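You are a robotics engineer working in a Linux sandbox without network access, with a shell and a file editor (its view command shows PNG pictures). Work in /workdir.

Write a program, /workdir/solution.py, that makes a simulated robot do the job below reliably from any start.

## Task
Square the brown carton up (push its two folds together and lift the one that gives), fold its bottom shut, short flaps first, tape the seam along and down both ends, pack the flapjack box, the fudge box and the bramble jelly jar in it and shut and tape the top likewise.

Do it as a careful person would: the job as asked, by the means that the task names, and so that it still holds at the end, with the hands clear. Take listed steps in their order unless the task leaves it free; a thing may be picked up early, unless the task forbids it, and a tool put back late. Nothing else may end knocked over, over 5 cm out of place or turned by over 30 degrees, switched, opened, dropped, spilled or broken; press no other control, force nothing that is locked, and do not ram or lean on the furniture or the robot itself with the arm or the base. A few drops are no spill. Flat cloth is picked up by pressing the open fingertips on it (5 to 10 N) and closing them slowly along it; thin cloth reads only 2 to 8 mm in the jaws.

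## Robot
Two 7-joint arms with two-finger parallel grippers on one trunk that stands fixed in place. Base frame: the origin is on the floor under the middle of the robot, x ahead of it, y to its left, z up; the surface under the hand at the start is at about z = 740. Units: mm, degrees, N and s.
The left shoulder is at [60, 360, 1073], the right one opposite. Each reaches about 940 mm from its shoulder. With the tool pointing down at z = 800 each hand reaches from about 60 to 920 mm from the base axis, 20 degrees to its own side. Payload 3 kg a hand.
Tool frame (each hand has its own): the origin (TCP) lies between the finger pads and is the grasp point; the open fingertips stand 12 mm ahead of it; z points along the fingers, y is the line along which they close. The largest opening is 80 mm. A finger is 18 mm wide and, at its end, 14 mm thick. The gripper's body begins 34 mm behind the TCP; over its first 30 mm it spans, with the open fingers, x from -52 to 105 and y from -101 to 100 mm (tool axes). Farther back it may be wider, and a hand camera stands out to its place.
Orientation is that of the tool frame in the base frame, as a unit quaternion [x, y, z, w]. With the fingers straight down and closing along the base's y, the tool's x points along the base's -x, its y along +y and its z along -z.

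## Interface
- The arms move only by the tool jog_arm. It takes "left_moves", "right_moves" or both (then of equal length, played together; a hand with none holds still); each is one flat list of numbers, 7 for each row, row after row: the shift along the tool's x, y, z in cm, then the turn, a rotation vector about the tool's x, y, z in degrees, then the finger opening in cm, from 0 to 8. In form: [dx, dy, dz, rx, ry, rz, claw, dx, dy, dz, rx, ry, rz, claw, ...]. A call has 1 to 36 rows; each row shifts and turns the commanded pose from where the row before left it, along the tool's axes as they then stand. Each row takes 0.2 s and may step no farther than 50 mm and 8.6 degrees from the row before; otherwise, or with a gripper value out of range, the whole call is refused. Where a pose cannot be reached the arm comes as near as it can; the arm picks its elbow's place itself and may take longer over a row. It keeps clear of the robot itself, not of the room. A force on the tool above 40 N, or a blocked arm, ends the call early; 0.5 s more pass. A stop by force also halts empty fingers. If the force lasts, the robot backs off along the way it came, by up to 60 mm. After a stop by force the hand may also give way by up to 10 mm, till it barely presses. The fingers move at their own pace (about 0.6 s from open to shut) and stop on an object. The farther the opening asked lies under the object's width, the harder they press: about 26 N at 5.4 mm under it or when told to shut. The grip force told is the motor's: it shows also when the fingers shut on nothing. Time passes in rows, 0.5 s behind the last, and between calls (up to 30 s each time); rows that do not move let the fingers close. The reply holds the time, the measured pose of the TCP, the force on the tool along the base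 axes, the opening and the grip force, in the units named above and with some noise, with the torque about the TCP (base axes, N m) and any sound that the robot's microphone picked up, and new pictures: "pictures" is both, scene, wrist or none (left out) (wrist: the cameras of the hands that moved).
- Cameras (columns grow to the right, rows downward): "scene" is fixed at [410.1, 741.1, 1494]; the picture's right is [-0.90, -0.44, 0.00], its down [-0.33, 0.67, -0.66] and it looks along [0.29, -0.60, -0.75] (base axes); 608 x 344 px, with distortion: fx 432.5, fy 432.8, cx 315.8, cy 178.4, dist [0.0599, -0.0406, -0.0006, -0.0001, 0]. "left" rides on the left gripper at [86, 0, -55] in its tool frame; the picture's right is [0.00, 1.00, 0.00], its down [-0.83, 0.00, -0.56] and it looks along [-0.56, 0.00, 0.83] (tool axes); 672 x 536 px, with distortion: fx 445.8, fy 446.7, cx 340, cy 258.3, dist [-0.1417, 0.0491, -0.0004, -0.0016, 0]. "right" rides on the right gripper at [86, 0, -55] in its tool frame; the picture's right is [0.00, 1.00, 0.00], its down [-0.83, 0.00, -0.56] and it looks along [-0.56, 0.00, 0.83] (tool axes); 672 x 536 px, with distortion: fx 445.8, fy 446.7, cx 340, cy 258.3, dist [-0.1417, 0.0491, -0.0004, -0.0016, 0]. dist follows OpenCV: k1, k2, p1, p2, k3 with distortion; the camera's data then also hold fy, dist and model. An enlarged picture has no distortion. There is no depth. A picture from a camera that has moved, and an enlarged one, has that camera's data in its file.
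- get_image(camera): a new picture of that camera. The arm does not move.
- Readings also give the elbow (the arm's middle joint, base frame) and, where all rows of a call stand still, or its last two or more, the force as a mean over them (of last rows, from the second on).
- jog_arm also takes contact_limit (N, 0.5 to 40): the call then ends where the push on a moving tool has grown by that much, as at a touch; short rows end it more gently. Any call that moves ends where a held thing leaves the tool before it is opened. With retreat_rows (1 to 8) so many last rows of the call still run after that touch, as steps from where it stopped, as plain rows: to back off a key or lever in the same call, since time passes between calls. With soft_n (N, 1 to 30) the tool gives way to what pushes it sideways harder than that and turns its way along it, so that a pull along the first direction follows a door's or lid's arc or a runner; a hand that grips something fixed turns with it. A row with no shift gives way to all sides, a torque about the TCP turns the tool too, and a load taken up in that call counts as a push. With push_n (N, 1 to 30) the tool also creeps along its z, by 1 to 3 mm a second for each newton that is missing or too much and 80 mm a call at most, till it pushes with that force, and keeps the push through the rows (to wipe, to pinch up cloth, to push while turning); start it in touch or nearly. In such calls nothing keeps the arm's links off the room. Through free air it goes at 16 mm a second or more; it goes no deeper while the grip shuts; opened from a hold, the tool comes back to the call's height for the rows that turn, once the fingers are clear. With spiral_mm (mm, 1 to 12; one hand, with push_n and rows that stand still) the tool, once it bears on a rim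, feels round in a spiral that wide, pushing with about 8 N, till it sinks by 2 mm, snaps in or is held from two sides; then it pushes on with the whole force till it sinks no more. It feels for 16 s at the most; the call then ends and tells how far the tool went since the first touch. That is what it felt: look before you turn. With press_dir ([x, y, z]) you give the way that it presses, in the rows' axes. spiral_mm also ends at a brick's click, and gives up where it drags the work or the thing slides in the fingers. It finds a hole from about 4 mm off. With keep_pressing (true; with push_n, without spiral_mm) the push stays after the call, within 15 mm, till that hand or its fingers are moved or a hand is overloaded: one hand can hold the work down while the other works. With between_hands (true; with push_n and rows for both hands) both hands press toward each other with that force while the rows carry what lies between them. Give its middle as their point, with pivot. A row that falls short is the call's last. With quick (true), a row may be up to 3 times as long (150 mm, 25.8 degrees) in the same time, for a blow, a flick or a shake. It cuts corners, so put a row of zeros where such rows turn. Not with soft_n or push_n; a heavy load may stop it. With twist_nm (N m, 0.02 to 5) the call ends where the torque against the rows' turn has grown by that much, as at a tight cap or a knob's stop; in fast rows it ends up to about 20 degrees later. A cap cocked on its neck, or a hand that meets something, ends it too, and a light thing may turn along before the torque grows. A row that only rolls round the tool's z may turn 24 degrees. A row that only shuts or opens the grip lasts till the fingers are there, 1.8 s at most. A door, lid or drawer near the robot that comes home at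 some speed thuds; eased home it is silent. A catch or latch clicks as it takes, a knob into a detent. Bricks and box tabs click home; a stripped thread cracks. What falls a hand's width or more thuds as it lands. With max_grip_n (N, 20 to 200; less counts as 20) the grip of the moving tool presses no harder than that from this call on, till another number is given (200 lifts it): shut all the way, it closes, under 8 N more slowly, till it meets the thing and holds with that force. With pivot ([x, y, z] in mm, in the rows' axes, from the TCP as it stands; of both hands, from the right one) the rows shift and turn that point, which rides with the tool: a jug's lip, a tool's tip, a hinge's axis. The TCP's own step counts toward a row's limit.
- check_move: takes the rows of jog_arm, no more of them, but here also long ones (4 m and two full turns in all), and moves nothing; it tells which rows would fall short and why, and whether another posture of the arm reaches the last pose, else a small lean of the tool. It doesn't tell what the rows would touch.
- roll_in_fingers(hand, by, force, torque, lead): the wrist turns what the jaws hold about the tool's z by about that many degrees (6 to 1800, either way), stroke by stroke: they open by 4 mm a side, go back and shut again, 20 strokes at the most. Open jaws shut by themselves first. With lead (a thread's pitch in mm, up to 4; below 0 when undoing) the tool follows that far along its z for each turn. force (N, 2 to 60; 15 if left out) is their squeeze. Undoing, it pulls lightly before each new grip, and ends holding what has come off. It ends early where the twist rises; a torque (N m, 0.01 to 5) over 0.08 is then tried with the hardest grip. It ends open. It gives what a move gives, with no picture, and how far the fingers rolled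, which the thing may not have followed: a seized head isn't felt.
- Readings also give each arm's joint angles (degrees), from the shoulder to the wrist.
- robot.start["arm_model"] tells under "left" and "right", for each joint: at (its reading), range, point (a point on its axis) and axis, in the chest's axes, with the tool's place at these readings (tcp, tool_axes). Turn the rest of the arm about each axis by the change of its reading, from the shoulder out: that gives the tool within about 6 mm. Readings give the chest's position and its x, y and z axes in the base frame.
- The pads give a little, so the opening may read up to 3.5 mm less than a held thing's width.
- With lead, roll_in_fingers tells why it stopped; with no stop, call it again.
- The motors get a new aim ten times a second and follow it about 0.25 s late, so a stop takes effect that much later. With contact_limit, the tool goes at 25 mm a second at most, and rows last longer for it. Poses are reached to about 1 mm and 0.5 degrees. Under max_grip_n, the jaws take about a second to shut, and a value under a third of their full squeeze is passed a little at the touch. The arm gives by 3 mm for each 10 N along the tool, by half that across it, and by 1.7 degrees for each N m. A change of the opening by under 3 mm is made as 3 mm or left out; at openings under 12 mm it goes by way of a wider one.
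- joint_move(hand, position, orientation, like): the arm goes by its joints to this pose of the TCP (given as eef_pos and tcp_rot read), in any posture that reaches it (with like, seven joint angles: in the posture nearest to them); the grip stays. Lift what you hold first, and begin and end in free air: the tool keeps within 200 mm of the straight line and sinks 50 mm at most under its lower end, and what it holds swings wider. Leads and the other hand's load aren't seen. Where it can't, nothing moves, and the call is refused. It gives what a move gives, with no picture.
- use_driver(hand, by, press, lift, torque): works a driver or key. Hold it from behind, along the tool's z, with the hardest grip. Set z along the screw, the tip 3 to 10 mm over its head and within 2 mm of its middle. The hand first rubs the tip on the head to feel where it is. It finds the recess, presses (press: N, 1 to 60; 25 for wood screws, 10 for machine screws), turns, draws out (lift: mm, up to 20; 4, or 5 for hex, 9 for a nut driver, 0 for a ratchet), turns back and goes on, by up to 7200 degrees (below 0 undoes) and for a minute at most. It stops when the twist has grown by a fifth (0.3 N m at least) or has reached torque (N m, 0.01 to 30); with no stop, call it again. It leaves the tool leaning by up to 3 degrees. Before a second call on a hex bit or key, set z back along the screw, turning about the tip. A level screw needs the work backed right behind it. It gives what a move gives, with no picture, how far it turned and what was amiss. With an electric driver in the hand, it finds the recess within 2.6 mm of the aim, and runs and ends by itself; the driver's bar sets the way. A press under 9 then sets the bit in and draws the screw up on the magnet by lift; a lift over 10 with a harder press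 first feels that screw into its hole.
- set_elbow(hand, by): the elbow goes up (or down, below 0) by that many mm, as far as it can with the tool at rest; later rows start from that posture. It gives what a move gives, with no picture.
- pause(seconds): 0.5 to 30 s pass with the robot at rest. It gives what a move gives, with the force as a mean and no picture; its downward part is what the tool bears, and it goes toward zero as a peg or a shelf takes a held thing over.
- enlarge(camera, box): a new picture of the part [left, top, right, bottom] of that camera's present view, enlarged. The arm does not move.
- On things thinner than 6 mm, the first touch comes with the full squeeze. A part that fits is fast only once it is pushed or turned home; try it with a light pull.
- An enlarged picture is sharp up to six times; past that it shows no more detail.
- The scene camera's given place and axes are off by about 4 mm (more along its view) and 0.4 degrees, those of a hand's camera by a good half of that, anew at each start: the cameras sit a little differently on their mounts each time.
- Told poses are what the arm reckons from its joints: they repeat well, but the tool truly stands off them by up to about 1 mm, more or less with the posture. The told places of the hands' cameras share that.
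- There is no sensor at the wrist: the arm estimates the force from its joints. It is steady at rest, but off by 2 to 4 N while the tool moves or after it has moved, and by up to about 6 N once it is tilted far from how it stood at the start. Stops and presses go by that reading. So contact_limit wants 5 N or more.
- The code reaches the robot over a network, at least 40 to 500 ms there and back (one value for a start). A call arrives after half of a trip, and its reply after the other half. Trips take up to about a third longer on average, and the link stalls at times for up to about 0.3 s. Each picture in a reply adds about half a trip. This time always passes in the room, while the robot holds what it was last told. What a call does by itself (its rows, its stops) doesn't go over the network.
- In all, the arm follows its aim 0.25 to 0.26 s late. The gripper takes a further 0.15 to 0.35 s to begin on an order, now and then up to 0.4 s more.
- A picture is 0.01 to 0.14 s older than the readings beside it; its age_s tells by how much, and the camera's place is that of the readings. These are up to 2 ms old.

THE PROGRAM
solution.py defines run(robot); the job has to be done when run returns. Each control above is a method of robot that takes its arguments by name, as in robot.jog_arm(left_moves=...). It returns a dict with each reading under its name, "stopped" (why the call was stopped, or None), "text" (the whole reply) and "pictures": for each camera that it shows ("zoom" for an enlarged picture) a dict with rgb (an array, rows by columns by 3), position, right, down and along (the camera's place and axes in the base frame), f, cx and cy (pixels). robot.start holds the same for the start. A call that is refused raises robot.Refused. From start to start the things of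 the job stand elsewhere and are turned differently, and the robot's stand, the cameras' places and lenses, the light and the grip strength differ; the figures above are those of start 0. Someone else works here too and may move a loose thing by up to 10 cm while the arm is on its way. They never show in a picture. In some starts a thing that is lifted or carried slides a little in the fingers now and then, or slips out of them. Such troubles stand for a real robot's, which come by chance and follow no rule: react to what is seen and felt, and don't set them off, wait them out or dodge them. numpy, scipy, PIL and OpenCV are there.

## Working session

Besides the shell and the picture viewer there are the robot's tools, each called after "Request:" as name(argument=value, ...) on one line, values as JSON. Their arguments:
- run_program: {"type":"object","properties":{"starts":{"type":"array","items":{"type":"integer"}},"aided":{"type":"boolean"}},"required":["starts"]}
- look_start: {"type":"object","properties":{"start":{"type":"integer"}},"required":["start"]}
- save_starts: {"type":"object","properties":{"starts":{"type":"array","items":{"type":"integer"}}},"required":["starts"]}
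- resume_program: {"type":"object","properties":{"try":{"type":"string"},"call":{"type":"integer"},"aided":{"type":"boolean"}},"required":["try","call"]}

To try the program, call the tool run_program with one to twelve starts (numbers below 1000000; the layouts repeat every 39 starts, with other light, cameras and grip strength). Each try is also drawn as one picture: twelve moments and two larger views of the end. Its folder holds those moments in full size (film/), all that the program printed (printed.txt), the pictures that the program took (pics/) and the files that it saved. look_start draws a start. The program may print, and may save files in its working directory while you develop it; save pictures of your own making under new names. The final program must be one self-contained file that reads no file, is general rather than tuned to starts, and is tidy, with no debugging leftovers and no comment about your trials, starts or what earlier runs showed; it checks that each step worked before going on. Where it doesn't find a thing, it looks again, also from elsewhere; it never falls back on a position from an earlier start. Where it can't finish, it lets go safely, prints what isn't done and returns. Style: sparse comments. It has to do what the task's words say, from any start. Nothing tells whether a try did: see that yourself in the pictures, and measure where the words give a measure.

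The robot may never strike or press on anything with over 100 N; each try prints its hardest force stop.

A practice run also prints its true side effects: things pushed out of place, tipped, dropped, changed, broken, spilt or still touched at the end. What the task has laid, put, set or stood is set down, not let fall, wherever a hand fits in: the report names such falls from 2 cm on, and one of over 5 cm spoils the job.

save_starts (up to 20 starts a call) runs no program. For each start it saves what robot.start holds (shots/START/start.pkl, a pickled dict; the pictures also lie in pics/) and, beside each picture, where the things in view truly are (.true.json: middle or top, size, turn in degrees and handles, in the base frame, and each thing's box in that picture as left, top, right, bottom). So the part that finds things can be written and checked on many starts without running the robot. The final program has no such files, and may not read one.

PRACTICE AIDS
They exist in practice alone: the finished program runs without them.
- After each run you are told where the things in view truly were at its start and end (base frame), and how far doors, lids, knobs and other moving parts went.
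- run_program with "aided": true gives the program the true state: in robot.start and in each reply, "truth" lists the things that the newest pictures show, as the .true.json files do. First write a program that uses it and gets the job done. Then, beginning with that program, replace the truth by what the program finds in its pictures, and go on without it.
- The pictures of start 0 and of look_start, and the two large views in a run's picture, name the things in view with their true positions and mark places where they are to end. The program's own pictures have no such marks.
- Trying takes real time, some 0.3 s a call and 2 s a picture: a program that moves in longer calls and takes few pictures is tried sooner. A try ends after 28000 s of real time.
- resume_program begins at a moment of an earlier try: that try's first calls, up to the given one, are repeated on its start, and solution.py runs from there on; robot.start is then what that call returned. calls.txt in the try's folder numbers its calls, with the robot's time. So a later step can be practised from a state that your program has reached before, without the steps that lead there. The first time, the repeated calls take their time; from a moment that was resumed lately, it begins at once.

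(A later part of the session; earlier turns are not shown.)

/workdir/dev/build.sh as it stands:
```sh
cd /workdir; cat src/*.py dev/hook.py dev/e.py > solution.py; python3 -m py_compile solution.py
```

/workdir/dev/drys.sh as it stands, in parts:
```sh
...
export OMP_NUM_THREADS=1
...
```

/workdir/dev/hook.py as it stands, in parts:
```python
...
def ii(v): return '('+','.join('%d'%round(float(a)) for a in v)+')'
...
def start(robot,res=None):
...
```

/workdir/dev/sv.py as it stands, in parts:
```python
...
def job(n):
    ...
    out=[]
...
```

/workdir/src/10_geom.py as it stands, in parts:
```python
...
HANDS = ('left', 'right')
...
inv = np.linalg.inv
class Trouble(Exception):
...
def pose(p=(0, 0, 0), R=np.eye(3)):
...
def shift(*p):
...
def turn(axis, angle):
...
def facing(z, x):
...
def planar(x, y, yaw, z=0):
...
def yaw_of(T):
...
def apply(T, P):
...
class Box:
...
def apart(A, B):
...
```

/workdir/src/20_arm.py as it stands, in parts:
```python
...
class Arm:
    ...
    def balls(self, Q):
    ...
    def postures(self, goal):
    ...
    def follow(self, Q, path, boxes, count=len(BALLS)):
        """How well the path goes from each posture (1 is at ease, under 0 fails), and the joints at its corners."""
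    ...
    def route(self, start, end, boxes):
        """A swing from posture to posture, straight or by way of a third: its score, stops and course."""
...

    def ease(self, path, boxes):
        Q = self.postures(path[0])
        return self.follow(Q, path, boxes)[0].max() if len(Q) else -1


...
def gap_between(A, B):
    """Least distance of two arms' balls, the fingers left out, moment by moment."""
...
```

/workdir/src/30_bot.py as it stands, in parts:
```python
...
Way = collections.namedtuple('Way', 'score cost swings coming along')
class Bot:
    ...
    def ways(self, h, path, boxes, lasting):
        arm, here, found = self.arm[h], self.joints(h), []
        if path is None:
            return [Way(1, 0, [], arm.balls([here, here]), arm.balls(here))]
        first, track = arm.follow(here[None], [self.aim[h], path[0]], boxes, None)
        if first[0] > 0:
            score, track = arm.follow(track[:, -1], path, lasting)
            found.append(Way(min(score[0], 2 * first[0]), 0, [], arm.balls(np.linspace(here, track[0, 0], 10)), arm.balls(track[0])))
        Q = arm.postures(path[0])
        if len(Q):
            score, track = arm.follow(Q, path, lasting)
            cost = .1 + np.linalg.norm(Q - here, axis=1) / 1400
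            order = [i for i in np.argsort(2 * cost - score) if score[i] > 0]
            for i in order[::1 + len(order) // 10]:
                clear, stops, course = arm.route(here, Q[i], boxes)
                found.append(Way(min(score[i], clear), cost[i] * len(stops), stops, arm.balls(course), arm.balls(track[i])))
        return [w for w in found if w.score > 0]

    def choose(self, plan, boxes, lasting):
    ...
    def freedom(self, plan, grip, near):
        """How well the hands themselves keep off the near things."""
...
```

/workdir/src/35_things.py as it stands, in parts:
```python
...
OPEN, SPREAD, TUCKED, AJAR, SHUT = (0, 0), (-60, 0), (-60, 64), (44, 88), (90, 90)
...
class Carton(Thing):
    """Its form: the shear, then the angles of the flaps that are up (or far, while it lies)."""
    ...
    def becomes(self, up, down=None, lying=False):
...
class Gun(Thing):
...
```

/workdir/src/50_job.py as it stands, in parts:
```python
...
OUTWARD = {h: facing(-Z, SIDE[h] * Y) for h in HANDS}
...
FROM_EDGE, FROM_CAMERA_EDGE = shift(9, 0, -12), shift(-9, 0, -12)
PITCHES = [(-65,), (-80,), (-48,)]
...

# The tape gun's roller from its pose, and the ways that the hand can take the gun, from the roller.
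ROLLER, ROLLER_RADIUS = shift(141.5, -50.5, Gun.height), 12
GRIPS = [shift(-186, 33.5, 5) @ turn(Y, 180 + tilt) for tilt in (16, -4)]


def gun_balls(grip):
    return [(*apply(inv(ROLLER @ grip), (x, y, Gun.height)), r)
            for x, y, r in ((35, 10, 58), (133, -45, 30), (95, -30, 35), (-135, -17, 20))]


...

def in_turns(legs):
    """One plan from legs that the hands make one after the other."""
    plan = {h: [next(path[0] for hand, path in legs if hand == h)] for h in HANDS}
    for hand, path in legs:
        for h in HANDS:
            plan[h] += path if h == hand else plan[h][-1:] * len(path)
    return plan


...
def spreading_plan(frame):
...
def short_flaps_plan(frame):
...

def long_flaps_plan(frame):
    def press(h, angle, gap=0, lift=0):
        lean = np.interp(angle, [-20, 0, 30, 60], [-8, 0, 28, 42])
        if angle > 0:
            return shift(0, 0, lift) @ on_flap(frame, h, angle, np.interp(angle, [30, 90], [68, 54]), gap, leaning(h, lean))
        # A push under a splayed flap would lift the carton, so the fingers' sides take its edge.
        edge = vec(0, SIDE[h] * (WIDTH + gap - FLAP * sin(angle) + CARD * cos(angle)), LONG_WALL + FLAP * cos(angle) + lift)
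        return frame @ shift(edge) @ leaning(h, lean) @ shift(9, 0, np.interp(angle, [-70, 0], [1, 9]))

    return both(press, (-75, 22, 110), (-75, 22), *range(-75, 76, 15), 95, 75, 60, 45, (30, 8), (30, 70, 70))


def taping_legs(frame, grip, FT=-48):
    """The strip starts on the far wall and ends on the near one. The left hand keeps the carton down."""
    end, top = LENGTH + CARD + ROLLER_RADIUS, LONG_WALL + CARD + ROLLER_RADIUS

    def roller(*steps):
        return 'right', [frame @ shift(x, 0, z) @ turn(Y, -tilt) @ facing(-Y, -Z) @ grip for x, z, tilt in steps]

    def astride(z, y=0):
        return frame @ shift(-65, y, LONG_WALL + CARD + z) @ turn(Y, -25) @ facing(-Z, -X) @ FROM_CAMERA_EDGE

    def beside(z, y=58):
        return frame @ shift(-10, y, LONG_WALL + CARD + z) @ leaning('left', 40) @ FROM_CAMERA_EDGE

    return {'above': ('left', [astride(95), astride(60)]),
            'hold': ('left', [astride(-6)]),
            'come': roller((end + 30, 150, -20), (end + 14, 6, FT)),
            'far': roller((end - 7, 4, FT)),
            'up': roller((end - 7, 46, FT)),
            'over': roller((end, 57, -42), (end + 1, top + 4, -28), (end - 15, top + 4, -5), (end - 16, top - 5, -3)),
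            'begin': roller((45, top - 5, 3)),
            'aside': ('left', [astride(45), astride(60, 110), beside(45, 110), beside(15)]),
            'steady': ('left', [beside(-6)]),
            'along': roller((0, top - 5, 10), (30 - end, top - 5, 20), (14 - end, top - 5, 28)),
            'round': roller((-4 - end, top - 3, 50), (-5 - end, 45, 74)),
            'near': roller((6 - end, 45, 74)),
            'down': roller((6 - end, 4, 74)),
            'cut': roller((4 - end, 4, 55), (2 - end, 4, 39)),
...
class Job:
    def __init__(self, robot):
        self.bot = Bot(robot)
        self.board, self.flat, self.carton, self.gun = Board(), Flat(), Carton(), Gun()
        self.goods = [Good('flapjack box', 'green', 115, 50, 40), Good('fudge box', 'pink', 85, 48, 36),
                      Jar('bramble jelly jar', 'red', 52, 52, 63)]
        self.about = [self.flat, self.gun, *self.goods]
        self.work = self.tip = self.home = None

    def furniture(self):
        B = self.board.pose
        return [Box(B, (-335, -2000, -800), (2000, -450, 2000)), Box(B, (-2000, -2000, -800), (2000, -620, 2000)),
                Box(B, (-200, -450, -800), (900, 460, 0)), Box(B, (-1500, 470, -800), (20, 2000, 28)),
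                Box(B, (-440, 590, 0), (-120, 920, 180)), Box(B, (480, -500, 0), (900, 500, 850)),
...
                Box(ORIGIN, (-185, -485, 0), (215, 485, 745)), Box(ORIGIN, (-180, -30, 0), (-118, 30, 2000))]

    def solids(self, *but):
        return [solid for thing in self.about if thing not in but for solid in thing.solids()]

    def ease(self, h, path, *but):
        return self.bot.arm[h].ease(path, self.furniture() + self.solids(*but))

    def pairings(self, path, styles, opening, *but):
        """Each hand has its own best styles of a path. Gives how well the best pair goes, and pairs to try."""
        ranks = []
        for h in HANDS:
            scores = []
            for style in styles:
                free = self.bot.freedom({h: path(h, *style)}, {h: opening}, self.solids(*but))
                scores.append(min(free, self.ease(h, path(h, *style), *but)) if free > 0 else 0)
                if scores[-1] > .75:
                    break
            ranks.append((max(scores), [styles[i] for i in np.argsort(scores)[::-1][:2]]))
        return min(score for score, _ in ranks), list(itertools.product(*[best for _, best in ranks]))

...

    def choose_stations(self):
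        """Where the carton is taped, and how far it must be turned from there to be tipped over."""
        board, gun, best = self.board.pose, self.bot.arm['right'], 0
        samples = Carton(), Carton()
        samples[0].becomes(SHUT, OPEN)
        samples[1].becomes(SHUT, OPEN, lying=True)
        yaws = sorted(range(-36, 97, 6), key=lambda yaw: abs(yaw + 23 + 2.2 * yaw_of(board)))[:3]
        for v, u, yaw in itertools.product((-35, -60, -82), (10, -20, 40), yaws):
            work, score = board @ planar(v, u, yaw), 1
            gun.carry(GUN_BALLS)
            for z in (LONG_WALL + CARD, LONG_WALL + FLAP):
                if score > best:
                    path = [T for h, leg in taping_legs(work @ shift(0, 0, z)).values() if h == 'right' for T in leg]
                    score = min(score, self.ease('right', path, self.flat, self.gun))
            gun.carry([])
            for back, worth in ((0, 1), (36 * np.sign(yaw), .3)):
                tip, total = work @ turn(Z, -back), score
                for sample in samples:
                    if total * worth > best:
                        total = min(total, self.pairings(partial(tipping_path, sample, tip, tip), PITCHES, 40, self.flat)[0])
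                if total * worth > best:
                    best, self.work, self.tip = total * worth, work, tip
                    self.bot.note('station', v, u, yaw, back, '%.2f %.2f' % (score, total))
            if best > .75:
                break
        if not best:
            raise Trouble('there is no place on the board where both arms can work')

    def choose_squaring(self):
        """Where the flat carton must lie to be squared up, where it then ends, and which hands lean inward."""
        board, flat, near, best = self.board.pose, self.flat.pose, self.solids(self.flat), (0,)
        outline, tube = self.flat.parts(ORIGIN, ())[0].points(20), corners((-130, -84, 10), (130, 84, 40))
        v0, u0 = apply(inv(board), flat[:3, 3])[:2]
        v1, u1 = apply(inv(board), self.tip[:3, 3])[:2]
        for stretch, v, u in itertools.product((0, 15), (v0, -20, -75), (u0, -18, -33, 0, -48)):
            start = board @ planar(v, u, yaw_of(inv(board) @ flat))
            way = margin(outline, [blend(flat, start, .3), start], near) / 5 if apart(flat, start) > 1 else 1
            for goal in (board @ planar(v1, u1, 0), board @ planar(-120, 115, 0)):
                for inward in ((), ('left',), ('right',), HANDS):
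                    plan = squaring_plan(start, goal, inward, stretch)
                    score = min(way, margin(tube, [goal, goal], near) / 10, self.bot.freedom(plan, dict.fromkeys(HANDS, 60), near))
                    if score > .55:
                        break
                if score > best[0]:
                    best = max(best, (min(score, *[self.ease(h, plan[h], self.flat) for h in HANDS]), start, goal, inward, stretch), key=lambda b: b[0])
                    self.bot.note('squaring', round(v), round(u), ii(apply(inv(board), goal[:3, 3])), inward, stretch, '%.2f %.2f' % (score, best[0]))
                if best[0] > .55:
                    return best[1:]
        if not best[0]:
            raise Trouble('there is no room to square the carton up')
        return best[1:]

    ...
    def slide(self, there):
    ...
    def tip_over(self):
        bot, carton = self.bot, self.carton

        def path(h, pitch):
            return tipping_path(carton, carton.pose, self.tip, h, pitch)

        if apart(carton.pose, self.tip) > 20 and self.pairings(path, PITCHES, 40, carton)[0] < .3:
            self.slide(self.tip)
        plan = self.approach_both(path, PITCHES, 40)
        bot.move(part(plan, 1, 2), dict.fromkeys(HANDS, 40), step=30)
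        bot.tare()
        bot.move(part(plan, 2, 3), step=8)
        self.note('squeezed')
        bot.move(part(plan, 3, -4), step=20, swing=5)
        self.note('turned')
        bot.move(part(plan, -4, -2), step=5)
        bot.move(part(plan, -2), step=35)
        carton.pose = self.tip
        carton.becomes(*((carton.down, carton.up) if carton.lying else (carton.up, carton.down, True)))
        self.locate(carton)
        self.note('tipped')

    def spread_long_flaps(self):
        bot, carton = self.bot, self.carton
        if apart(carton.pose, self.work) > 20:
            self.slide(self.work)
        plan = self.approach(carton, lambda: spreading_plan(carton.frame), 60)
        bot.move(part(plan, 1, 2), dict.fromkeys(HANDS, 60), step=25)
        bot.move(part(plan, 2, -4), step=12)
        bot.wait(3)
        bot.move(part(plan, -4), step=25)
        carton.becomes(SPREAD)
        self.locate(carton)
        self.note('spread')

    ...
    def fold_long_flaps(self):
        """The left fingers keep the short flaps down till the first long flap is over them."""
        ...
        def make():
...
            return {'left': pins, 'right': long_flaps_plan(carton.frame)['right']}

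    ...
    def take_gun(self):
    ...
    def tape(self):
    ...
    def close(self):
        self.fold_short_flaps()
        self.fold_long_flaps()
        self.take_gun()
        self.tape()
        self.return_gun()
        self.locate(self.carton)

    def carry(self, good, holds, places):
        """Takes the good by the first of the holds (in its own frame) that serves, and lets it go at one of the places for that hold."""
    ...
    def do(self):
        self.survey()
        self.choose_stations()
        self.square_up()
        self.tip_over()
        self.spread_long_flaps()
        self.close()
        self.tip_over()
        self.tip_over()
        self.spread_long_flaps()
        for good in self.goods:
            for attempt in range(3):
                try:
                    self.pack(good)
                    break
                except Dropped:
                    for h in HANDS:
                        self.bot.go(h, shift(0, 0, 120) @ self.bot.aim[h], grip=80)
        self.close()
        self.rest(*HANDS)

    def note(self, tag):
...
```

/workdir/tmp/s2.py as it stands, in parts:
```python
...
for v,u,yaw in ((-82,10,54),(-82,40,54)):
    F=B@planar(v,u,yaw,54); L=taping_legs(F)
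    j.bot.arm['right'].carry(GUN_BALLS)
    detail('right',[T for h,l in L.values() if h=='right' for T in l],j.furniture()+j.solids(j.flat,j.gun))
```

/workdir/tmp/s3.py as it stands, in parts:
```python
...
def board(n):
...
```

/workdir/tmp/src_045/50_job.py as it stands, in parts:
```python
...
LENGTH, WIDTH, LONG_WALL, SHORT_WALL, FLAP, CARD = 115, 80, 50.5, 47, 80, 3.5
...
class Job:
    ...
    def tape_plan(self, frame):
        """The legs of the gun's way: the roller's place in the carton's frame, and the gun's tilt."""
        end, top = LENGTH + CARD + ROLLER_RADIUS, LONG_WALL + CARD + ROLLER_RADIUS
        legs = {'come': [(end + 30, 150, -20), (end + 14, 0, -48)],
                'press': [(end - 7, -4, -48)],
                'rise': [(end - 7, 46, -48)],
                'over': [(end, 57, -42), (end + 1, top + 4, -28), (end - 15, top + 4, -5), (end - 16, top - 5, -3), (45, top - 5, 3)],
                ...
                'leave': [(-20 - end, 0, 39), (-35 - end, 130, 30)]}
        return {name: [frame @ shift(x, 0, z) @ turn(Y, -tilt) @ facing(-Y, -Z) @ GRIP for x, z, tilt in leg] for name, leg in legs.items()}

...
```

```bash
cd /workdir && cat > tmp/s1.py <<'E'
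import sys; n=int(sys.argv[1]); sys.argv=sys.argv[:1]
exec(open('/workdir/dev/sv.py').read())
j=job(n); B=j.board.pose
print(ii(B[:3,3]),yaw_of(B))
for v,u in itertools.product((-50,-85),(-30,20,70,120,170)):
    row=[]
    for yaw in (-12,0,12,24,36,72,84,96):
        work=B@planar(v,u,yaw); z=54
        F=work@shift(0,0,z); g=GRIPS[0]
        L=taping_legs(F,g)
        r=[j.ease('left',[T for k,(h,l) in L.items() if k in ks for T in l],j.flat,*j.goods) for ks in (('above','hold'),('steady',))]
        j.bot.arm['right'].carry(gun_balls(g)); r.append(j.ease('right',[T for h,l in L.values() if h=='right' for T in l],j.flat,j.gun,*j.goods)); j.bot.arm['right'].carry([])
        row.append(''.join('%2d'%round(9*x) if x>0 else ' -' for x in r))
    print('%4d %4d'%(v,u),' |'.join(row))
E
OMP_NUM_THREADS=1 python3 tmp/s1.py 31 & OMP_NUM_THREADS=1 python3 tmp/s1.py 21 > tmp/o2; wait; cat tmp/o2; sed -i 's/for v,u,yaw in .*/for v,u,yaw in ((-82,20,12),(-82,70,24)):/; s/taping_legs(F)/taping_legs(F,GRIPS[0])/; s/GUN_BALLS/gun_balls(GRIPS[0])/; s/top=3/top=2/' tmp/s2.py; python3 tmp/s2.py 31
```

```text
(535,-428,752) -45.0
 -50  -30  9 - - | 9 - - | 9 9 - | 9 9 - | 9 9 - | - 9 - | - 9 5 | - 9 7
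 -50   20  9 - - | 9 - - | 9 9 - | 9 9 - | 9 9 - | - 9 - | - 9 - | - 9 -
 -50   70  9 - - | 9 - - | 9 9 - | 9 9 - | 9 9 - | - 9 - | - 9 - | - 9 -
 -50  120  9 - - | 9 - 0 | 9 9 - | 9 9 - | 9 9 - | - 9 - | - 9 - | - 9 -
 -50  170  9 - - | 9 - 6 | 9 7 - | 9 9 - | 9 9 - | - 9 - | - 9 - | - 9 -
 -85  -30  9 - - | 9 9 - | 9 9 - | 9 9 - | 9 9 - | - 9 3 | - 9 9 | - 9 9
 -85   20  9 - - | 9 9 - | 9 9 - | 9 9 - | 9 9 - | - 9 3 | - 9 4 | - 9 4
 -85   70  9 - - | 9 9 - | 9 9 - | 9 9 - | 9 9 - | - 9 - | - 9 - | - 9 -
 -85  120  9 - - | 9 9 - | 9 9 - | 9 9 - | 9 9 - | 9 9 - | - 9 - | - 9 -
 -85  170  9 - - | 9 - 5 | 9 9 3 | 9 9 - | 9 9 - | 9 9 - | - 9 - | - 9 -
(547,-419,752) -45.0
 -50  -30  9 - - | 9 - - | 9 9 - | 9 9 - | 9 9 - | - 9 - | - 9 3 | - 9 4
 -50   20  9 - - | 9 - - | 9 9 - | 9 9 - | 9 9 - | - 9 - | - 9 - | - 9 -
 -50   70  9 - 0 | 9 - - | 9 9 - | 9 9 - | 9 9 - | - 9 - | - 9 - | - 9 -
 -50  120  9 - - | 9 - 3 | 9 9 - | 9 9 - | 9 9 - | - 9 - | - 9 - | - 9 -
 -50  170  9 - 0 | 9 - 6 | 9 - - | 9 9 - | 9 9 - | - 9 - | - 9 - | - 9 -
 -85  -30  9 - - | 9 9 - | 9 9 - | 9 9 - | 9 9 - | - 9 3 | - 9 8 | - 9 9
 -85   20  9 - - | 9 9 - | 9 9 - | 9 9 - | 9 9 - | - 9 3 | - 9 - | - 9 -
 -85   70  9 - - | 9 9 - | 9 9 - | 9 9 - | 9 9 - | - 9 - | - 9 - | - 9 -
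 -85  120  9 - - | 9 - 0 | 9 9 - | 9 9 - | 9 9 - | 9 9 - | - 9 - | - 9 -
 -85  170  9 - - | 9 - 5 | 9 9 5 | 9 9 - | 9 9 - | 9 9 - | - 9 - | - 9 -
-2.08 (-33,23,3,111,106,94,66) clear (94,19,35,59,73,101,89,90,79,70,58,70,99,83,82,82,80,69,66,126) 
   slack (53,38,40,37,42,54,63,63,66,53,0,-14,-42,-34,-30,-13,-18,-13,-23,-33) joint (7,7,7,7,7,7,5,5,5,4,4,4,4,4,4,4,4,4,4,4) miss (0,0,0,0,0,0,0,0,0,0,0,0,0,0,0,0,0,0,0,0)
-2.08 (-38,23,9,111,104,92,66) clear (84,19,35,59,73,89,79,79,73,69,70,83,115,86,85,82,78,72,73,110) 
   slack (53,38,41,38,42,55,64,65,66,53,0,-14,-42,-34,-30,-13,-18,-13,-23,-34) joint (7,7,7,7,7,7,5,5,5,4,4,4,4,4,4,4,4,4,4,4) miss (0,0,0,0,0,0,0,0,0,0,0,0,0,0,0,0,0,0,0,0)
-0.41 (20,46,-54,100,134,118,82) clear (114,-12,2,26,39,73,132,131,181,179,180,183,167,116,116,75,106,124,128,146) 
   slack (30,19,22,20,24,29,35,35,43,41,26,13,-7,-8,-4,8,8,13,4,-4) joint (5,7,7,7,7,5,5,5,5,6,4,4,4,4,4,4,4,4,4,4) miss (0,0,0,0,0,0,0,0,0,0,0,0,0,0,0,0,0,0,0,0)
-0.51 (22,47,-56,100,137,119,83) clear (114,-12,2,26,39,73,132,131,187,188,191,181,165,116,116,75,106,124,128,144) 
   slack (27,18,21,19,23,27,32,32,39,37,24,11,-9,-10,-6,6,7,12,3,-5) joint (5,7,7,7,7,5,5,5,5,6,4,4,4,4,4,4,4,4,4,4) miss (0,0,0,0,0,0,0,0,0,0,0,0,0,0,0,0,0,0,0,0)
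```

```bash
cd /workdir && python3 - <<'E'
p='src/50_job.py'; s=open(p).read()
s=s.replace('''# The tape gun's roller from its pose, and the ways that the hand can take the gun, from the roller.
ROLLER, ROLLER_RADIUS = shift(141.5, -50.5, Gun.height), 12
GRIPS = [shift(-186, 33.5, 5) @ turn(Y, 180 + tilt) for tilt in (16, -4)]


def gun_balls(grip):
    return [(*apply(inv(ROLLER @ grip), (x, y, Gun.height)), r)
            for x, y, r in ((35, 10, 58), (133, -45, 30), (95, -30, 35), (-135, -17, 20))]
''','''# The tape gun: its roller from its pose, and the hand from the roller.
ROLLER, ROLLER_RADIUS = shift(141.5, -50.5, Gun.height), 12
GRIP = shift(-186, 33.5, 5) @ turn(Y, 196)
GUN_BALLS = [(*apply(inv(ROLLER @ GRIP), (x, y, Gun.height)), r)
             for x, y, r in ((35, 10, 58), (133, -45, 30), (95, -30, 35), (-135, -17, 20))]
''')
s=s.replace('def taping_legs(frame, grip, FT=-48):','def taping_legs(frame):').replace(", FT)",", -48)").replace('facing(-Y, -Z) @ grip for','facing(-Y, -Z) @ GRIP for')
s=s.replace('''                Box(B @ shift(203, 0, -12) @ turn(Y, -55), (0, -100, -200), (325, 450, 0)),
''','')
s=s.replace('''        return [solid for thing in self.about if thing not in but for solid in thing.solids()]
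''','''        leaflet = Box(self.board.pose @ shift(203, 0, -12) @ turn(Y, -55), (0, -100, -200), (325, 450, 0))
        return [leaflet] + [solid for thing in self.about if thing not in but for solid in thing.solids()]
''')
s=s.replace('''    def ease(self, h, path, *but):
        return self.bot.arm[h].ease(path, self.furniture() + self.solids(*but))
''','''    def ease(self, h, path, opening, *but):
        free = self.bot.freedom({h: path}, {h: opening}, self.solids(*but))
        return min(free, self.bot.arm[h].ease(path, self.furniture() + self.solids(*but))) if free > 0 else 0
''')
s=s.replace('''                free = self.bot.freedom({h: path(h, *style)}, {h: opening}, self.solids(*but))
                scores.append(min(free, self.ease(h, path(h, *style), *but)) if free > 0 else 0)
''','''                scores.append(self.ease(h, path(h, *style), opening, *but))
''')
a=s.index('    def choose_stations'); b=s.index('    def choose_squaring')
s=s[:a]+'''    def taping_ease(self, frame, *but):
        for h in HANDS[::-1]:
            yield self.ease(h, [T for hand, leg in taping_legs(frame).values() if hand == h for T in leg], 40, *but)

    def working_ease(self, place):
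        bottom, top = (place @ shift(0, 0, LONG_WALL + z) for z in (FLAP, CARD))
        yield from self.taping_ease(bottom, self.flat, self.gun)
        # The carton can be slid to another place for the top's tape.
        yield max(.4, min(self.taping_ease(top, *self.about)))
        for lying in (False, True):
            sample = Carton()
            sample.becomes(SHUT, OPEN, lying)
            yield self.pairings(partial(tipping_path, sample, place, place), PITCHES, 40, self.flat)[0]
        for path in (pinning_path(bottom), short_flaps_plan(bottom)['left'], short_flaps_plan(top)['left']):
            yield self.ease('left', path, 40, self.flat)

    def station(self, eases, wanted):
        """A place for the carton, near the wanted one, where all that is to be done goes well enough."""
        places = [self.board.pose @ planar(v, u, yaw)
                  for v in (-35, -60, -82, -100) for u in (10, -20, 40, 150, 200) for yaw in range(-36, 61, 6)]
        best, found = 0, None
        for count, place in enumerate(sorted(places, key=lambda place: apart(place, wanted))):
            score = 1
            for ease in eases(place):
                score = min(score, ease)
                if score <= best:
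                    break
            else:
                best, found = score, place
                self.bot.note('station', ii(apply(inv(self.board.pose), place[:3, 3])), round(yaw_of(inv(self.board.pose) @ place)), count, '%.2f' % best)
            if best > max(.25, .75 - count / 150):
                break
        if not best:
            raise Trouble('there is no place on the board where both arms can work')
        return found

'''+s[b:]
s=s.replace('''def long_flaps_plan(frame):''','''def pinning_path(frame):
    return [frame @ shift(0, 60, SHORT_WALL + CARD + 12 + z) @ OUTWARD['left'] for z in (80, 50, -21)]


def long_flaps_plan(frame):''')
s=s.replace('''            pins = [carton.frame @ shift(0, 60, SHORT_WALL + CARD + 12 + z) @ OUTWARD['left'] for z in (75, 50, -21)]
            return {'left': pins,''','''            return {'left': pinning_path(carton.frame),''')
s=s.replace("self.work = self.tip = self.home = None","self.work = None")
s=s.replace("self.tip[:3, 3]","self.work[:3, 3]").replace("carton.pose, self.tip, h","carton.pose, self.work, h").replace("apart(carton.pose, self.tip)","apart(carton.pose, self.work)").replace("self.slide(self.tip)","self.slide(self.work)").replace("carton.pose = self.tip","carton.pose = self.work")
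s=s.replace("self.ease(h, plan[h], self.flat) for h in HANDS]","self.ease(h, plan[h], 60, self.flat) for h in HANDS]")
s=s.replace('''        self.choose_stations()
''','''        reach = np.linalg.norm(self.board.pose[:2, 3])
        self.work = self.station(self.working_ease, self.board.pose @ planar(
            np.interp(reach, [600, 700], [-35, -82]), 10, -24 - 1.6 * yaw_of(self.board.pose)))
''')
s=s.replace('''        self.fold_long_flaps()
        self.take_gun()
''','''        self.fold_long_flaps()
        if min(self.taping_ease(self.carton.frame, self.carton, self.gun)) < .2:
            self.slide(self.station(lambda place: self.taping_ease(place @ shift(0, 0, self.carton.height), self.carton, self.gun), self.carton.pose))
        self.take_gun()
''')
open(p,'w').write(s)
E
sh dev/build.sh; time bash dev/drys.sh 31 21 14 16 28 30
```

```text
31: pressed slid pinned[ gap1/0 ] long[ gap-7/0 ] hold[ 0.13 ] flapjack[ 0.0 0.01 gap-2/0 ] down[ 0.0 ] no view left bramble jelly jar end call 215 real 42 s | station (-82,10,0) 48 0 0.40 squaring -75 -48 (-120,115,0) ('right',) 15 1.22 0.53 0.0 gap-60/0 0.0 0.0 File "<string>"
21: pressed slid pinned[ gap6/0 ] long[ gap-3/0 ] end call 109 real 45 s | station (-82,10,0) 48 0 0.40 squaring -75 -15 (-120,115,0) () 15 1.00 0.70 0.0 0.0 File "<string>"
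16: pressed end call 274 real 36 s | station (-100,10,0) -18 10 0.54 squaring -1 -33 (-100,10,0) ('left',) 0 1.00 1.00
14: pressed lift[ 0.27 ] slid pinned[ gap6/0 ] long[ gap-2/0 ] flapjack[ 0.0 0.22 ] down[ 0.0 ] no view left bramble jelly jar bramble[ 0.0 gap-24/0 0.0 ] long[ gap-5/0 ] end call 255 real 65 s | station (-82,10,0) 48 1 0.40 squaring -75 -48 (-120,115,0) ('right',) 15 1.00 0.27
28: pressed slid end call 285 real 31 s | station (-35,-20,0) -12 6 1.00 squaring -1 -33 (-35,10,0) ('left',) 0 1.00 1.00
30: end call 263 real 17 s | station (-60,10,0) -18 3 0.86 squaring 0 -15 (-60,10,0) () 0 1.00 1.00
real	2m6.361s
user	3m52.862s
sys	0m1.338s
```

```bash
cd /workdir && grep -v "squaring\|station" tmp/dry_start31/log.txt | sed 's/ l e(.*//' | cut -c1-210 | awk '/short/{p=1} p' | sed -n '1,14p;45,100p'; tail -22 tmp/dry_start21/log.txt | cut -c1-220
```

```text
78 146s short
80 152s rest
    ready 0 [0.49] [('r', '(-16,-14,-6,136,-11,55,-108)'), ('l',)]
  ?? call 82 arm gap 1 bad 0 (17,13)
85 162s pinned
  ?? call 87 arm gap -7 bad 0 (17,14)
87 168s long
    ready 0 [1.0] [('l',)]
91 178s long
    ready 0 [1.0] [('l',)]
    ready 0 [0.83] [('r',)]
97 188s rest
    ready 0 [1.0] [('r',)]
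    ready 0 [1.0] [('r', '(-50,-19,1,150,-3,65,-8)')]
176 334s spread
    ready 7 [0.0, 0.0, 0.0, 0.0, 0.0, 0.0, 0.0, 1.0] [('l',)]
    ready 0 [0.0, 0.0, 0.0, 0.0, 0.0, 0.0, 0.0, 0.0, 0.0, 0.0, 0.0, 0.0] None
    ready 0 [1.0] [('l',)]
    ready 0 [0.7] [('r', '(-79,-84,23,168,23,95,-29)')]
    ready 3 [0.0, 0.0, 0.0, 0.01, 0.0, 0.0, 0.0, 0.0, 0.0, 0.0, 0.0, 0.0] [('r', '(6,41,6,80,17,49,115)')]
  ?? call 188 arm gap -2 bad 0 (25,13)
188 351s flapjack box 0.0
    ready 0 [1.0] [('r', '(-78,-37,65,141,54,77,44)')]
191 357s down
194 361s placed
    ready 1 [0.0, 1.0] [('l',)]
    ready 2 [0.0, 0.0, 1.0] [('l',)]
203 373s fudge box 0.0
    ready 0 [0.0, 0.0] None
  WHY freedom 26.45
  WHY left no posture
    ready 0 [1.0] [('l',)]
    ready 0 [0.56] [('r',)]
    ready 1 [0.0, 0.78] [('l', '(32,71,69,47,-57,69,-193)')]
208 385s down
211 389s placed
    ready 0 [0.0, 0.0, 0.0, 0.0, 0.0, 0.0, 0.0, 0.0, 0.0, 0.0] None
    no view left bramble jelly jar
    ready 9 [0.0, 0.0, 0.0, 0.0, 0.0, 0.09, 0.0, 0.0, 0.0, 0.87] [('r',)]
  ?? call 212 arm gap -60 bad 0 (18,14)
    ready 0 [0.0, 0.0, 0.0, 0.0, 0.0, 0.0, 0.0, 0.0, 0.0, 0.0] None
    ready 0 [0.69] [('l', '(40,27,-1,79,0,74,-6)')]
    ready 0 [0.59] [('r',)]
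    ready 0 [0.0, 0.0, 0.0, 0.0, 0.0, 0.0, 0.0, 0.0, 0.0, 0.0] None
  File "<string>", line 758, in approach   File "<string>", line 739, in ready   File "<string>", line 734, in ready   File "/workdir/dev/dry.py", line 58, in ready   File "<string>", line 394, in ready NoWay: 
end call 215 real 42 s
    ready 0 [0.0] None
  WHY freedom 7.38
  WHY left 1.00 (74,51,-12,49,-14,72,73) clear (170,170,149,85,85,85,85,85,85,85,85,85,85,134,164,206,147,133,133,133,133,133,133,133,133,133,133,133,147,280,280) slack (46,46,44,42,42,42,42,42,42,42,42,42,42,44,41,48,49
  WHY ways [('1.00', 0), ('1.00', 1), ('1.00', 1), ('1.00', 2), ('1.00', 2), ('1.00', 2), ('0.95', 2), ('0.65', 2), ('0.59', 2), ('0.33', 2)]
  WHY    now (-1,35,62,85,-22,68,-41) clear now 187 at start 43
  WHY right 0.58 (-38,39,29,81,82,99,87) clear (95,95,95,95,95,17,28,52,64,95,81,79,56,56,56,56,56,56,48,47,49,54,35,35,20,30,34,35,35,35,74) slack (32,32,32,32,32,16,19,17,21,34,59,62,65,65,65,65,65,65,59,48,45,46,34,37
  WHY ways [('0.58', 0), ('0.58', 1), ('0.58', 1), ('0.58', 1), ('0.55', 2), ('0.45', 2), ('0.30', 1), ('0.12', 1)]
  WHY    now (-45,-24,-2,145,-3,75,-6) clear now 26 at start 47
  WHY gap (-25,-25,-8,43,43,-23,-14,-5,2,29,78,78,61,43,84,70,29,38,17,31,43,59,68,64,74,51,33,47,44,143,112)
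    ready 0 [1.0] [('l',)]
    ready 0 [0.72] [('r', '(-74,-83,23,168,23,94,-24)')]
    ready 0 [0.0] None
  WHY freedom 7.38
  WHY left 1.00 (74,51,-12,49,-14,72,73) clear (170,170,149,85,85,85,85,85,85,85,85,85,85,134,164,206,147,133,133,133,133,133,133,133,133,133,133,133,147,280,280) slack (46,46,44,42,42,42,42,42,42,42,42,42,42,44,41,48,49
  WHY ways [('1.00', 0), ('1.00', 1), ('1.00', 1), ('1.00', 1), ('1.00', 2), ('1.00', 2), ('0.87', 1), ('0.65', 2), ('0.59', 2), ('0.33', 2)]
  WHY    now (7,35,44,77,-24,77,6) clear now 204 at start 43
  WHY right 0.58 (-38,39,29,81,82,99,87) clear (95,95,95,95,95,17,28,52,64,95,81,79,56,56,56,56,56,56,48,47,49,54,35,35,20,30,34,35,35,35,74) slack (32,32,32,32,32,16,19,17,21,34,59,62,65,65,65,65,65,65,59,48,45,46,34,37
  WHY ways [('0.58', 1), ('0.58', 1), ('0.58', 1), ('0.55', 1), ('0.45', 1), ('0.30', 1), ('0.12', 1)]
  WHY    now (-74,-83,23,168,23,94,-24) clear now 29 at start 47
  WHY gap (-25,-25,-8,43,43,-23,-14,-5,2,29,78,78,61,43,84,70,29,38,17,31,43,59,68,64,74,51,33,47,44,143,112)
  File "<string>", line 758, in approach   File "<string>", line 739, in ready   File "<string>", line 734, in ready   File "/workdir/dev/dry.py", line 58, in ready   File "<string>", line 394, in ready NoWay: the arms h
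end call 109 real 45 s
```

```bash
cd /workdir && python3 - <<'E'
p='src/20_arm.py'; s=open(p).read()
s=s.replace('''    def ease(self, path, boxes):
        Q = self.postures(path[0])
        return self.follow(Q, path, boxes)[0].max() if len(Q) else -1
''','''    def courses(self, path, boxes):
        """The scores and joints of the postures in which the path goes, the best first."""
        score, track = self.follow(self.postures(path[0]), path, boxes)
        return [(score[i], track[i]) for i in np.argsort(-score) if score[i] > 0]
''')
open(p,'w').write(s)
p='src/30_bot.py'; s=open(p).read()
s=s.replace('''        Q = arm.postures(path[0])
        if len(Q):
            score, track = arm.follow(Q, path, lasting)
            cost = .1 + np.linalg.norm(Q - here, axis=1) / 1400
            order = [i for i in np.argsort(2 * cost - score) if score[i] > 0]
            for i in order[::1 + len(order) // 10]:
                clear, stops, course = arm.route(here, Q[i], boxes)
                found.append(Way(min(score[i], clear), cost[i] * len(stops), stops, arm.balls(course), arm.balls(track[i])))
        return [w for w in found if w.score > 0]
''','''        courses = [(score, .1 + np.linalg.norm(track[0] - here) / 1400, track) for score, track in arm.courses(path, lasting)]
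        for score, cost, track in sorted(courses, key=lambda c: 2 * c[1] - c[0])[::1 + len(courses) // 10]:
            clear, stops, course = arm.route(here, track[0], boxes)
            found.append(Way(min(score, clear), cost * len(stops), stops, arm.balls(course), arm.balls(track)))
        return [w for w in found if w.score > 0]

    def ease(self, plan, grip, furniture, near):
        """How well a plan would go once the arms were at its start."""
        free, options = self.freedom(plan, grip, near), []
        for h, path in plan.items():
            courses = self.arm[h].courses(path, furniture + near) if free > 0 else []
            if not courses:
                return 0
            options.append([(score, self.arm[h].balls(track)) for score, track in courses[::1 + len(courses) // 10]])
        if len(plan) == 1:
            return min(free, options[0][0][0])
        n, best = min(len(path) for path in plan.values()), 0
        for (a, A), (b, B) in itertools.product(*options):
            if min(a, b) > best:
                best = max(best, min(a, b, gap_between(A[:n], B[:n]).min() / 35))
        return min(free, best)
''')
open(p,'w').write(s)
p='src/50_job.py'; s=open(p).read()
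s=s.replace('''    def ease(self, h, path, opening, *but):
        free = self.bot.freedom({h: path}, {h: opening}, self.solids(*but))
        return min(free, self.bot.arm[h].ease(path, self.furniture() + self.solids(*but))) if free > 0 else 0
''','''    def ease(self, plan, opening, *but):
        return self.bot.ease(plan, dict.fromkeys(HANDS, opening), self.furniture(), self.solids(*but))
''')
s=s.replace("self.ease(h, path(h, *style), opening, *but)","self.ease({h: path(h, *style)}, opening, *but)")
s=s.replace("min(score, *[self.ease(h, plan[h], 60, self.flat) for h in HANDS])","min(score, self.ease(plan, 60, self.flat))")
s=s.replace('''def pinning_path(frame):
    return [frame @ shift(0, 60, SHORT_WALL + CARD + 12 + z) @ OUTWARD['left'] for z in (80, 50, -21)]


''','')
s=s.replace('''def taping_legs(frame):''','''def pinning_legs(frame):
    """The left fingers keep the short flaps down till the first long flap is over them."""
    pins = [frame @ shift(0, 60, SHORT_WALL + CARD + 12 + z) @ OUTWARD['left'] for z in (80, 50, -21)]
    return [('left', pins), ('right', long_flaps_plan(frame)['right'][:-5]), ('left', pins[::-1])]


def taping_legs(frame):''')
s=s.replace('''def in_turns(legs):
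    """One plan from legs that the hands make one after the other."""
    plan = {h: [next(path[0] for hand, path in legs if hand == h)] for h in HANDS}''','''def in_turns(legs):
    """One plan from legs that the hands make one after the other."""
    plan = {h: [next(path[0] for hand, path in legs if hand == h)] for h in HANDS[::-1]}''')
open(p,'w').write(s)
E
sh dev/build.sh; cat > tmp/s1.py <<'E'
import sys; n=int(sys.argv[1]); sys.argv=sys.argv[:1]
exec(open('/workdir/dev/sv.py').read())
j=job(n); B=j.board.pose
print(ii(B[:3,3]),yaw_of(B),[ii(apply(inv(B),g.pose[:3,3])) for g in j.goods])
f=lambda x:'%d'%round(9*x) if x>0 else '-'
for v,u in itertools.product((-85,-100),(40,100,150,200)):
    row=[]
    for yaw in (0,12,24,36,48):
        work=B@planar(v,u,yaw); r=''
        for z in (130.5,54):
            F=work@shift(0,0,z)
            r+=''.join(f(j.ease(p,40,j.flat,j.gun,*(j.goods if z<100 and k>0 else ()))) for k,p in enumerate((spreading_plan(F),short_flaps_plan(F),in_turns(pinning_legs(F)),long_flaps_plan(F),in_turns(list(taping_legs(F).values())))))+' '
        s=[Carton(),Carton()]; s[0].becomes(SHUT,OPEN); s[1].becomes(SHUT,OPEN,lying=True)
        row.append(r+''.join(f(j.pairings(partial(tipping_path,c,work,work),PITCHES,40,j.flat)[0]) for c in s))
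    print('%4d %4d'%(v,u),' | '.join(row))
E
export OMP_NUM_THREADS=1; time (python3 tmp/s1.py 31 & python3 tmp/s1.py 21 > tmp/o2; wait); cat tmp/o2
```

```text
(535,-428,752) -45.0 ['(17,383,0)', '(-84,342,0)', '(136,334,0)']
 -85   40 -3--- -3--- -- | -3-2- 93-9- 54 | 93-9- 9399- 97 | 93691 9379- 99 | 93354 9304- 89
 -85  100 -3--- -3--- -- | -3-9- 9399- -- | 9399- 9399- 99 | 93792 9389- 99 | 93384 9368- 99
 -85  150 -3--- -3--- -- | -3--- 9399- -- | 9399- 9399- 95 | 93994 9399- 99 | 9359- 9399- 99
 -85  200 -3--- -3--- -- | -3--4 7399- -- | 93991 9399- 7- | 93992 9399- 99 | 9399- 9399- 99
-100   40 -3--- -35-- -- | 63-9- 9399- 37 | 9399- 9399- 97 | 9348- 9379- 99 | 93147 9325- 79
-100  100 -3--- -39-- -- | 8399- 9399- 37 | 9399- 9399- 99 | 9379- 9399- 99 | 93585 9359- 99
-100  150 -3--- -39-- -- | 5399- 9399- -- | 9399- 9399- 99 | 93992 9399- 99 | 93692 9389- 99
-100  200 -3--- -39-- -- | -3973 9399- -- | 9399- 9399- 7- | 93995 9399- 99 | 9399- 9399- 99
(547,-419,752) -45.0 ['(-48,417,0)', '(-120,294,0)', '(86,247,0)']
 -85   40 -3--- -3--- -- | -3--- 93-9- 6- | 93-9- 9399- 97 | 93581 9369- 99 | 93343 9314- 99
 -85  100 -3--- -3--- -- | -3-7- 9399- -- | 9389- 9399- 94 | 93992 9399- 99 | 93483 9379- 99
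 -85  150 -3--- -3--- -- | -3--- 9399- -- | 9399- 9399- 9- | 93995 9399- 9- | 9389- 9399- 99
 -85  200 -3--- -3--- -- | -3--6 -395- -- | 93894 9399- 7- | 9399- 9399- 91 | 9399- 9399- 99
-100   40 -3--- -35-- -- | -3-9- 9399- 37 | 9399- 9399- 97 | 9367- 9369- 99 | 93354 9314- 89
-100  100 -3--- -39-- -- | 4399- 9399- 4- | 9399- 9399- 95 | 93890 9399- 99 | 93794 9369- 99
-100  150 -3--- -39-- -- | -399- 9399- -- | 9399- 9399- 9- | 93993 9399- 94 | 9369- 9389- 99
-100  200 -3--- -39-- -- | -39-6 9399- -- | 93992 9399- 7- | 93993 9399- 99 | 9389- 9399- 97
real	1m22.864s
user	2m37.113s
sys	0m1.546s
```

```bash
cd /workdir && python3 - <<'E'
p='src/50_job.py'; s=open(p).read()
s=s.replace('def taping_legs(frame):','def taping_legs(frame, FT=-48, AT=25):').replace("(end + 14, 6, -48)","(end + 14, 6, FT)").replace("4, -48)","4, FT)").replace("46, -48)","46, FT)").replace("57, -42)","57, FT + 6)").replace("turn(Y, -25) @ facing(-Z, -X) @ FROM_CAMERA_EDGE","turn(Y, -AT) @ facing(-Z, -X) @ FROM_CAMERA_EDGE")
open(p,'w').write(s)
E
sh dev/build.sh; cat > tmp/s1.py <<'E'
import sys; n=int(sys.argv[1]); sys.argv=sys.argv[:1]
exec(open('/workdir/dev/sv.py').read())
j=job(n); B=j.board.pose
f=lambda x:'%d'%round(9*x) if x>0 else '-'
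for v,u in itertools.product((-100,-118),(40,80,120,200)):
    row=[]
    for yaw in (12,24,36,48,54,60,66,72):
        work=B@planar(v,u,yaw); r=''
        F=work@shift(0,0,54)
        for ft in (-48,-36):
            p=in_turns(list(taping_legs(F,ft).values())); p2=in_turns(list(taping_legs(F,ft,10).values())); but=(j.flat,j.gun,*j.goods)
            a=j.ease({'right':p['right']},22,*but)
            r+=f(a)+(f(j.ease(p,22,*but))+f(j.ease(p2,22,*but)) if a>0 else '  ')+' '
        row.append(r)
    print('%4d %4d'%(v,u),'|'.join(row))
E
export OMP_NUM_THREADS=1; time (python3 tmp/s1.py 31 & python3 tmp/s1.py 21 > tmp/o2; wait); cat tmp/o2
```

```text
-100   40 -   -   |-   -   |-   311 |-   333 |-   4-- |-   5-- |3-- 8-- |5-- 9-- 
-100   80 -   -   |-   -   |-   311 |-   333 |-   4-- |-   5-- |-   8-- |-   8-- 
-100  120 -   -   |-   -   |-   333 |-   333 |-   4-- |-   5-- |-   -   |-   -   
-100  200 -   776 |-   666 |-   333 |-   -   |-   -   |-   -   |-   -   |-   -   
-118   40 -   -   |-   -   |1-- 2-- |111 766 |21- 822 |4-- 9-- |7-- 9-- |7-- 9-- 
-118   80 -   -   |-   -   |1-- 4-- |111 776 |2-- 8-- |4-- 9-- |5-- 9-- |2-- 9-- 
-118  120 -   -   |-   -   |111 511 |111 776 |2-- 815 |-   9-- |-   7-- |-   -   
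-118  200 333 666 |333 444 |111 886 |-   -   |-   -   |-   -   |-   -   |-   -   
-100   40 -   -   |-   -   |-   311 |-   333 |-   4-- |-   5-- |3-- 8-- |3-- 9-- 
-100   80 -   -   |-   -   |-   322 |-   333 |-   4-- |-   5-- |-   8-- |-   -   
-100  120 -   -   |-   -   |-   333 |-   333 |-   4-1 |-   -   |-   -   |-   -   
-100  200 -   996 |-   886 |-   333 |-   -   |-   -   |-   -   |-   -   |-   -   
-118   40 -   -   |-   -   |1-- 3-- |111 766 |2-- 811 |4-- 9-- |7-- 9-- |6-- 9-- 
-118   80 -   -   |-   -   |1-- 5-- |111 776 |2-- 8-- |4-- 9-- |2-- 9-- |-   8-- 
-118  120 -   -   |-   -   |111 622 |1-1 776 |2-- 8-3 |-   8-- |-   -   |-   -   
-118  200 333 886 |333 776 |111 886 |-   -   |-   -   |-   -   |-   -   |-   -   
real	0m50.016s
user	1m32.104s
sys	0m1.558s
```

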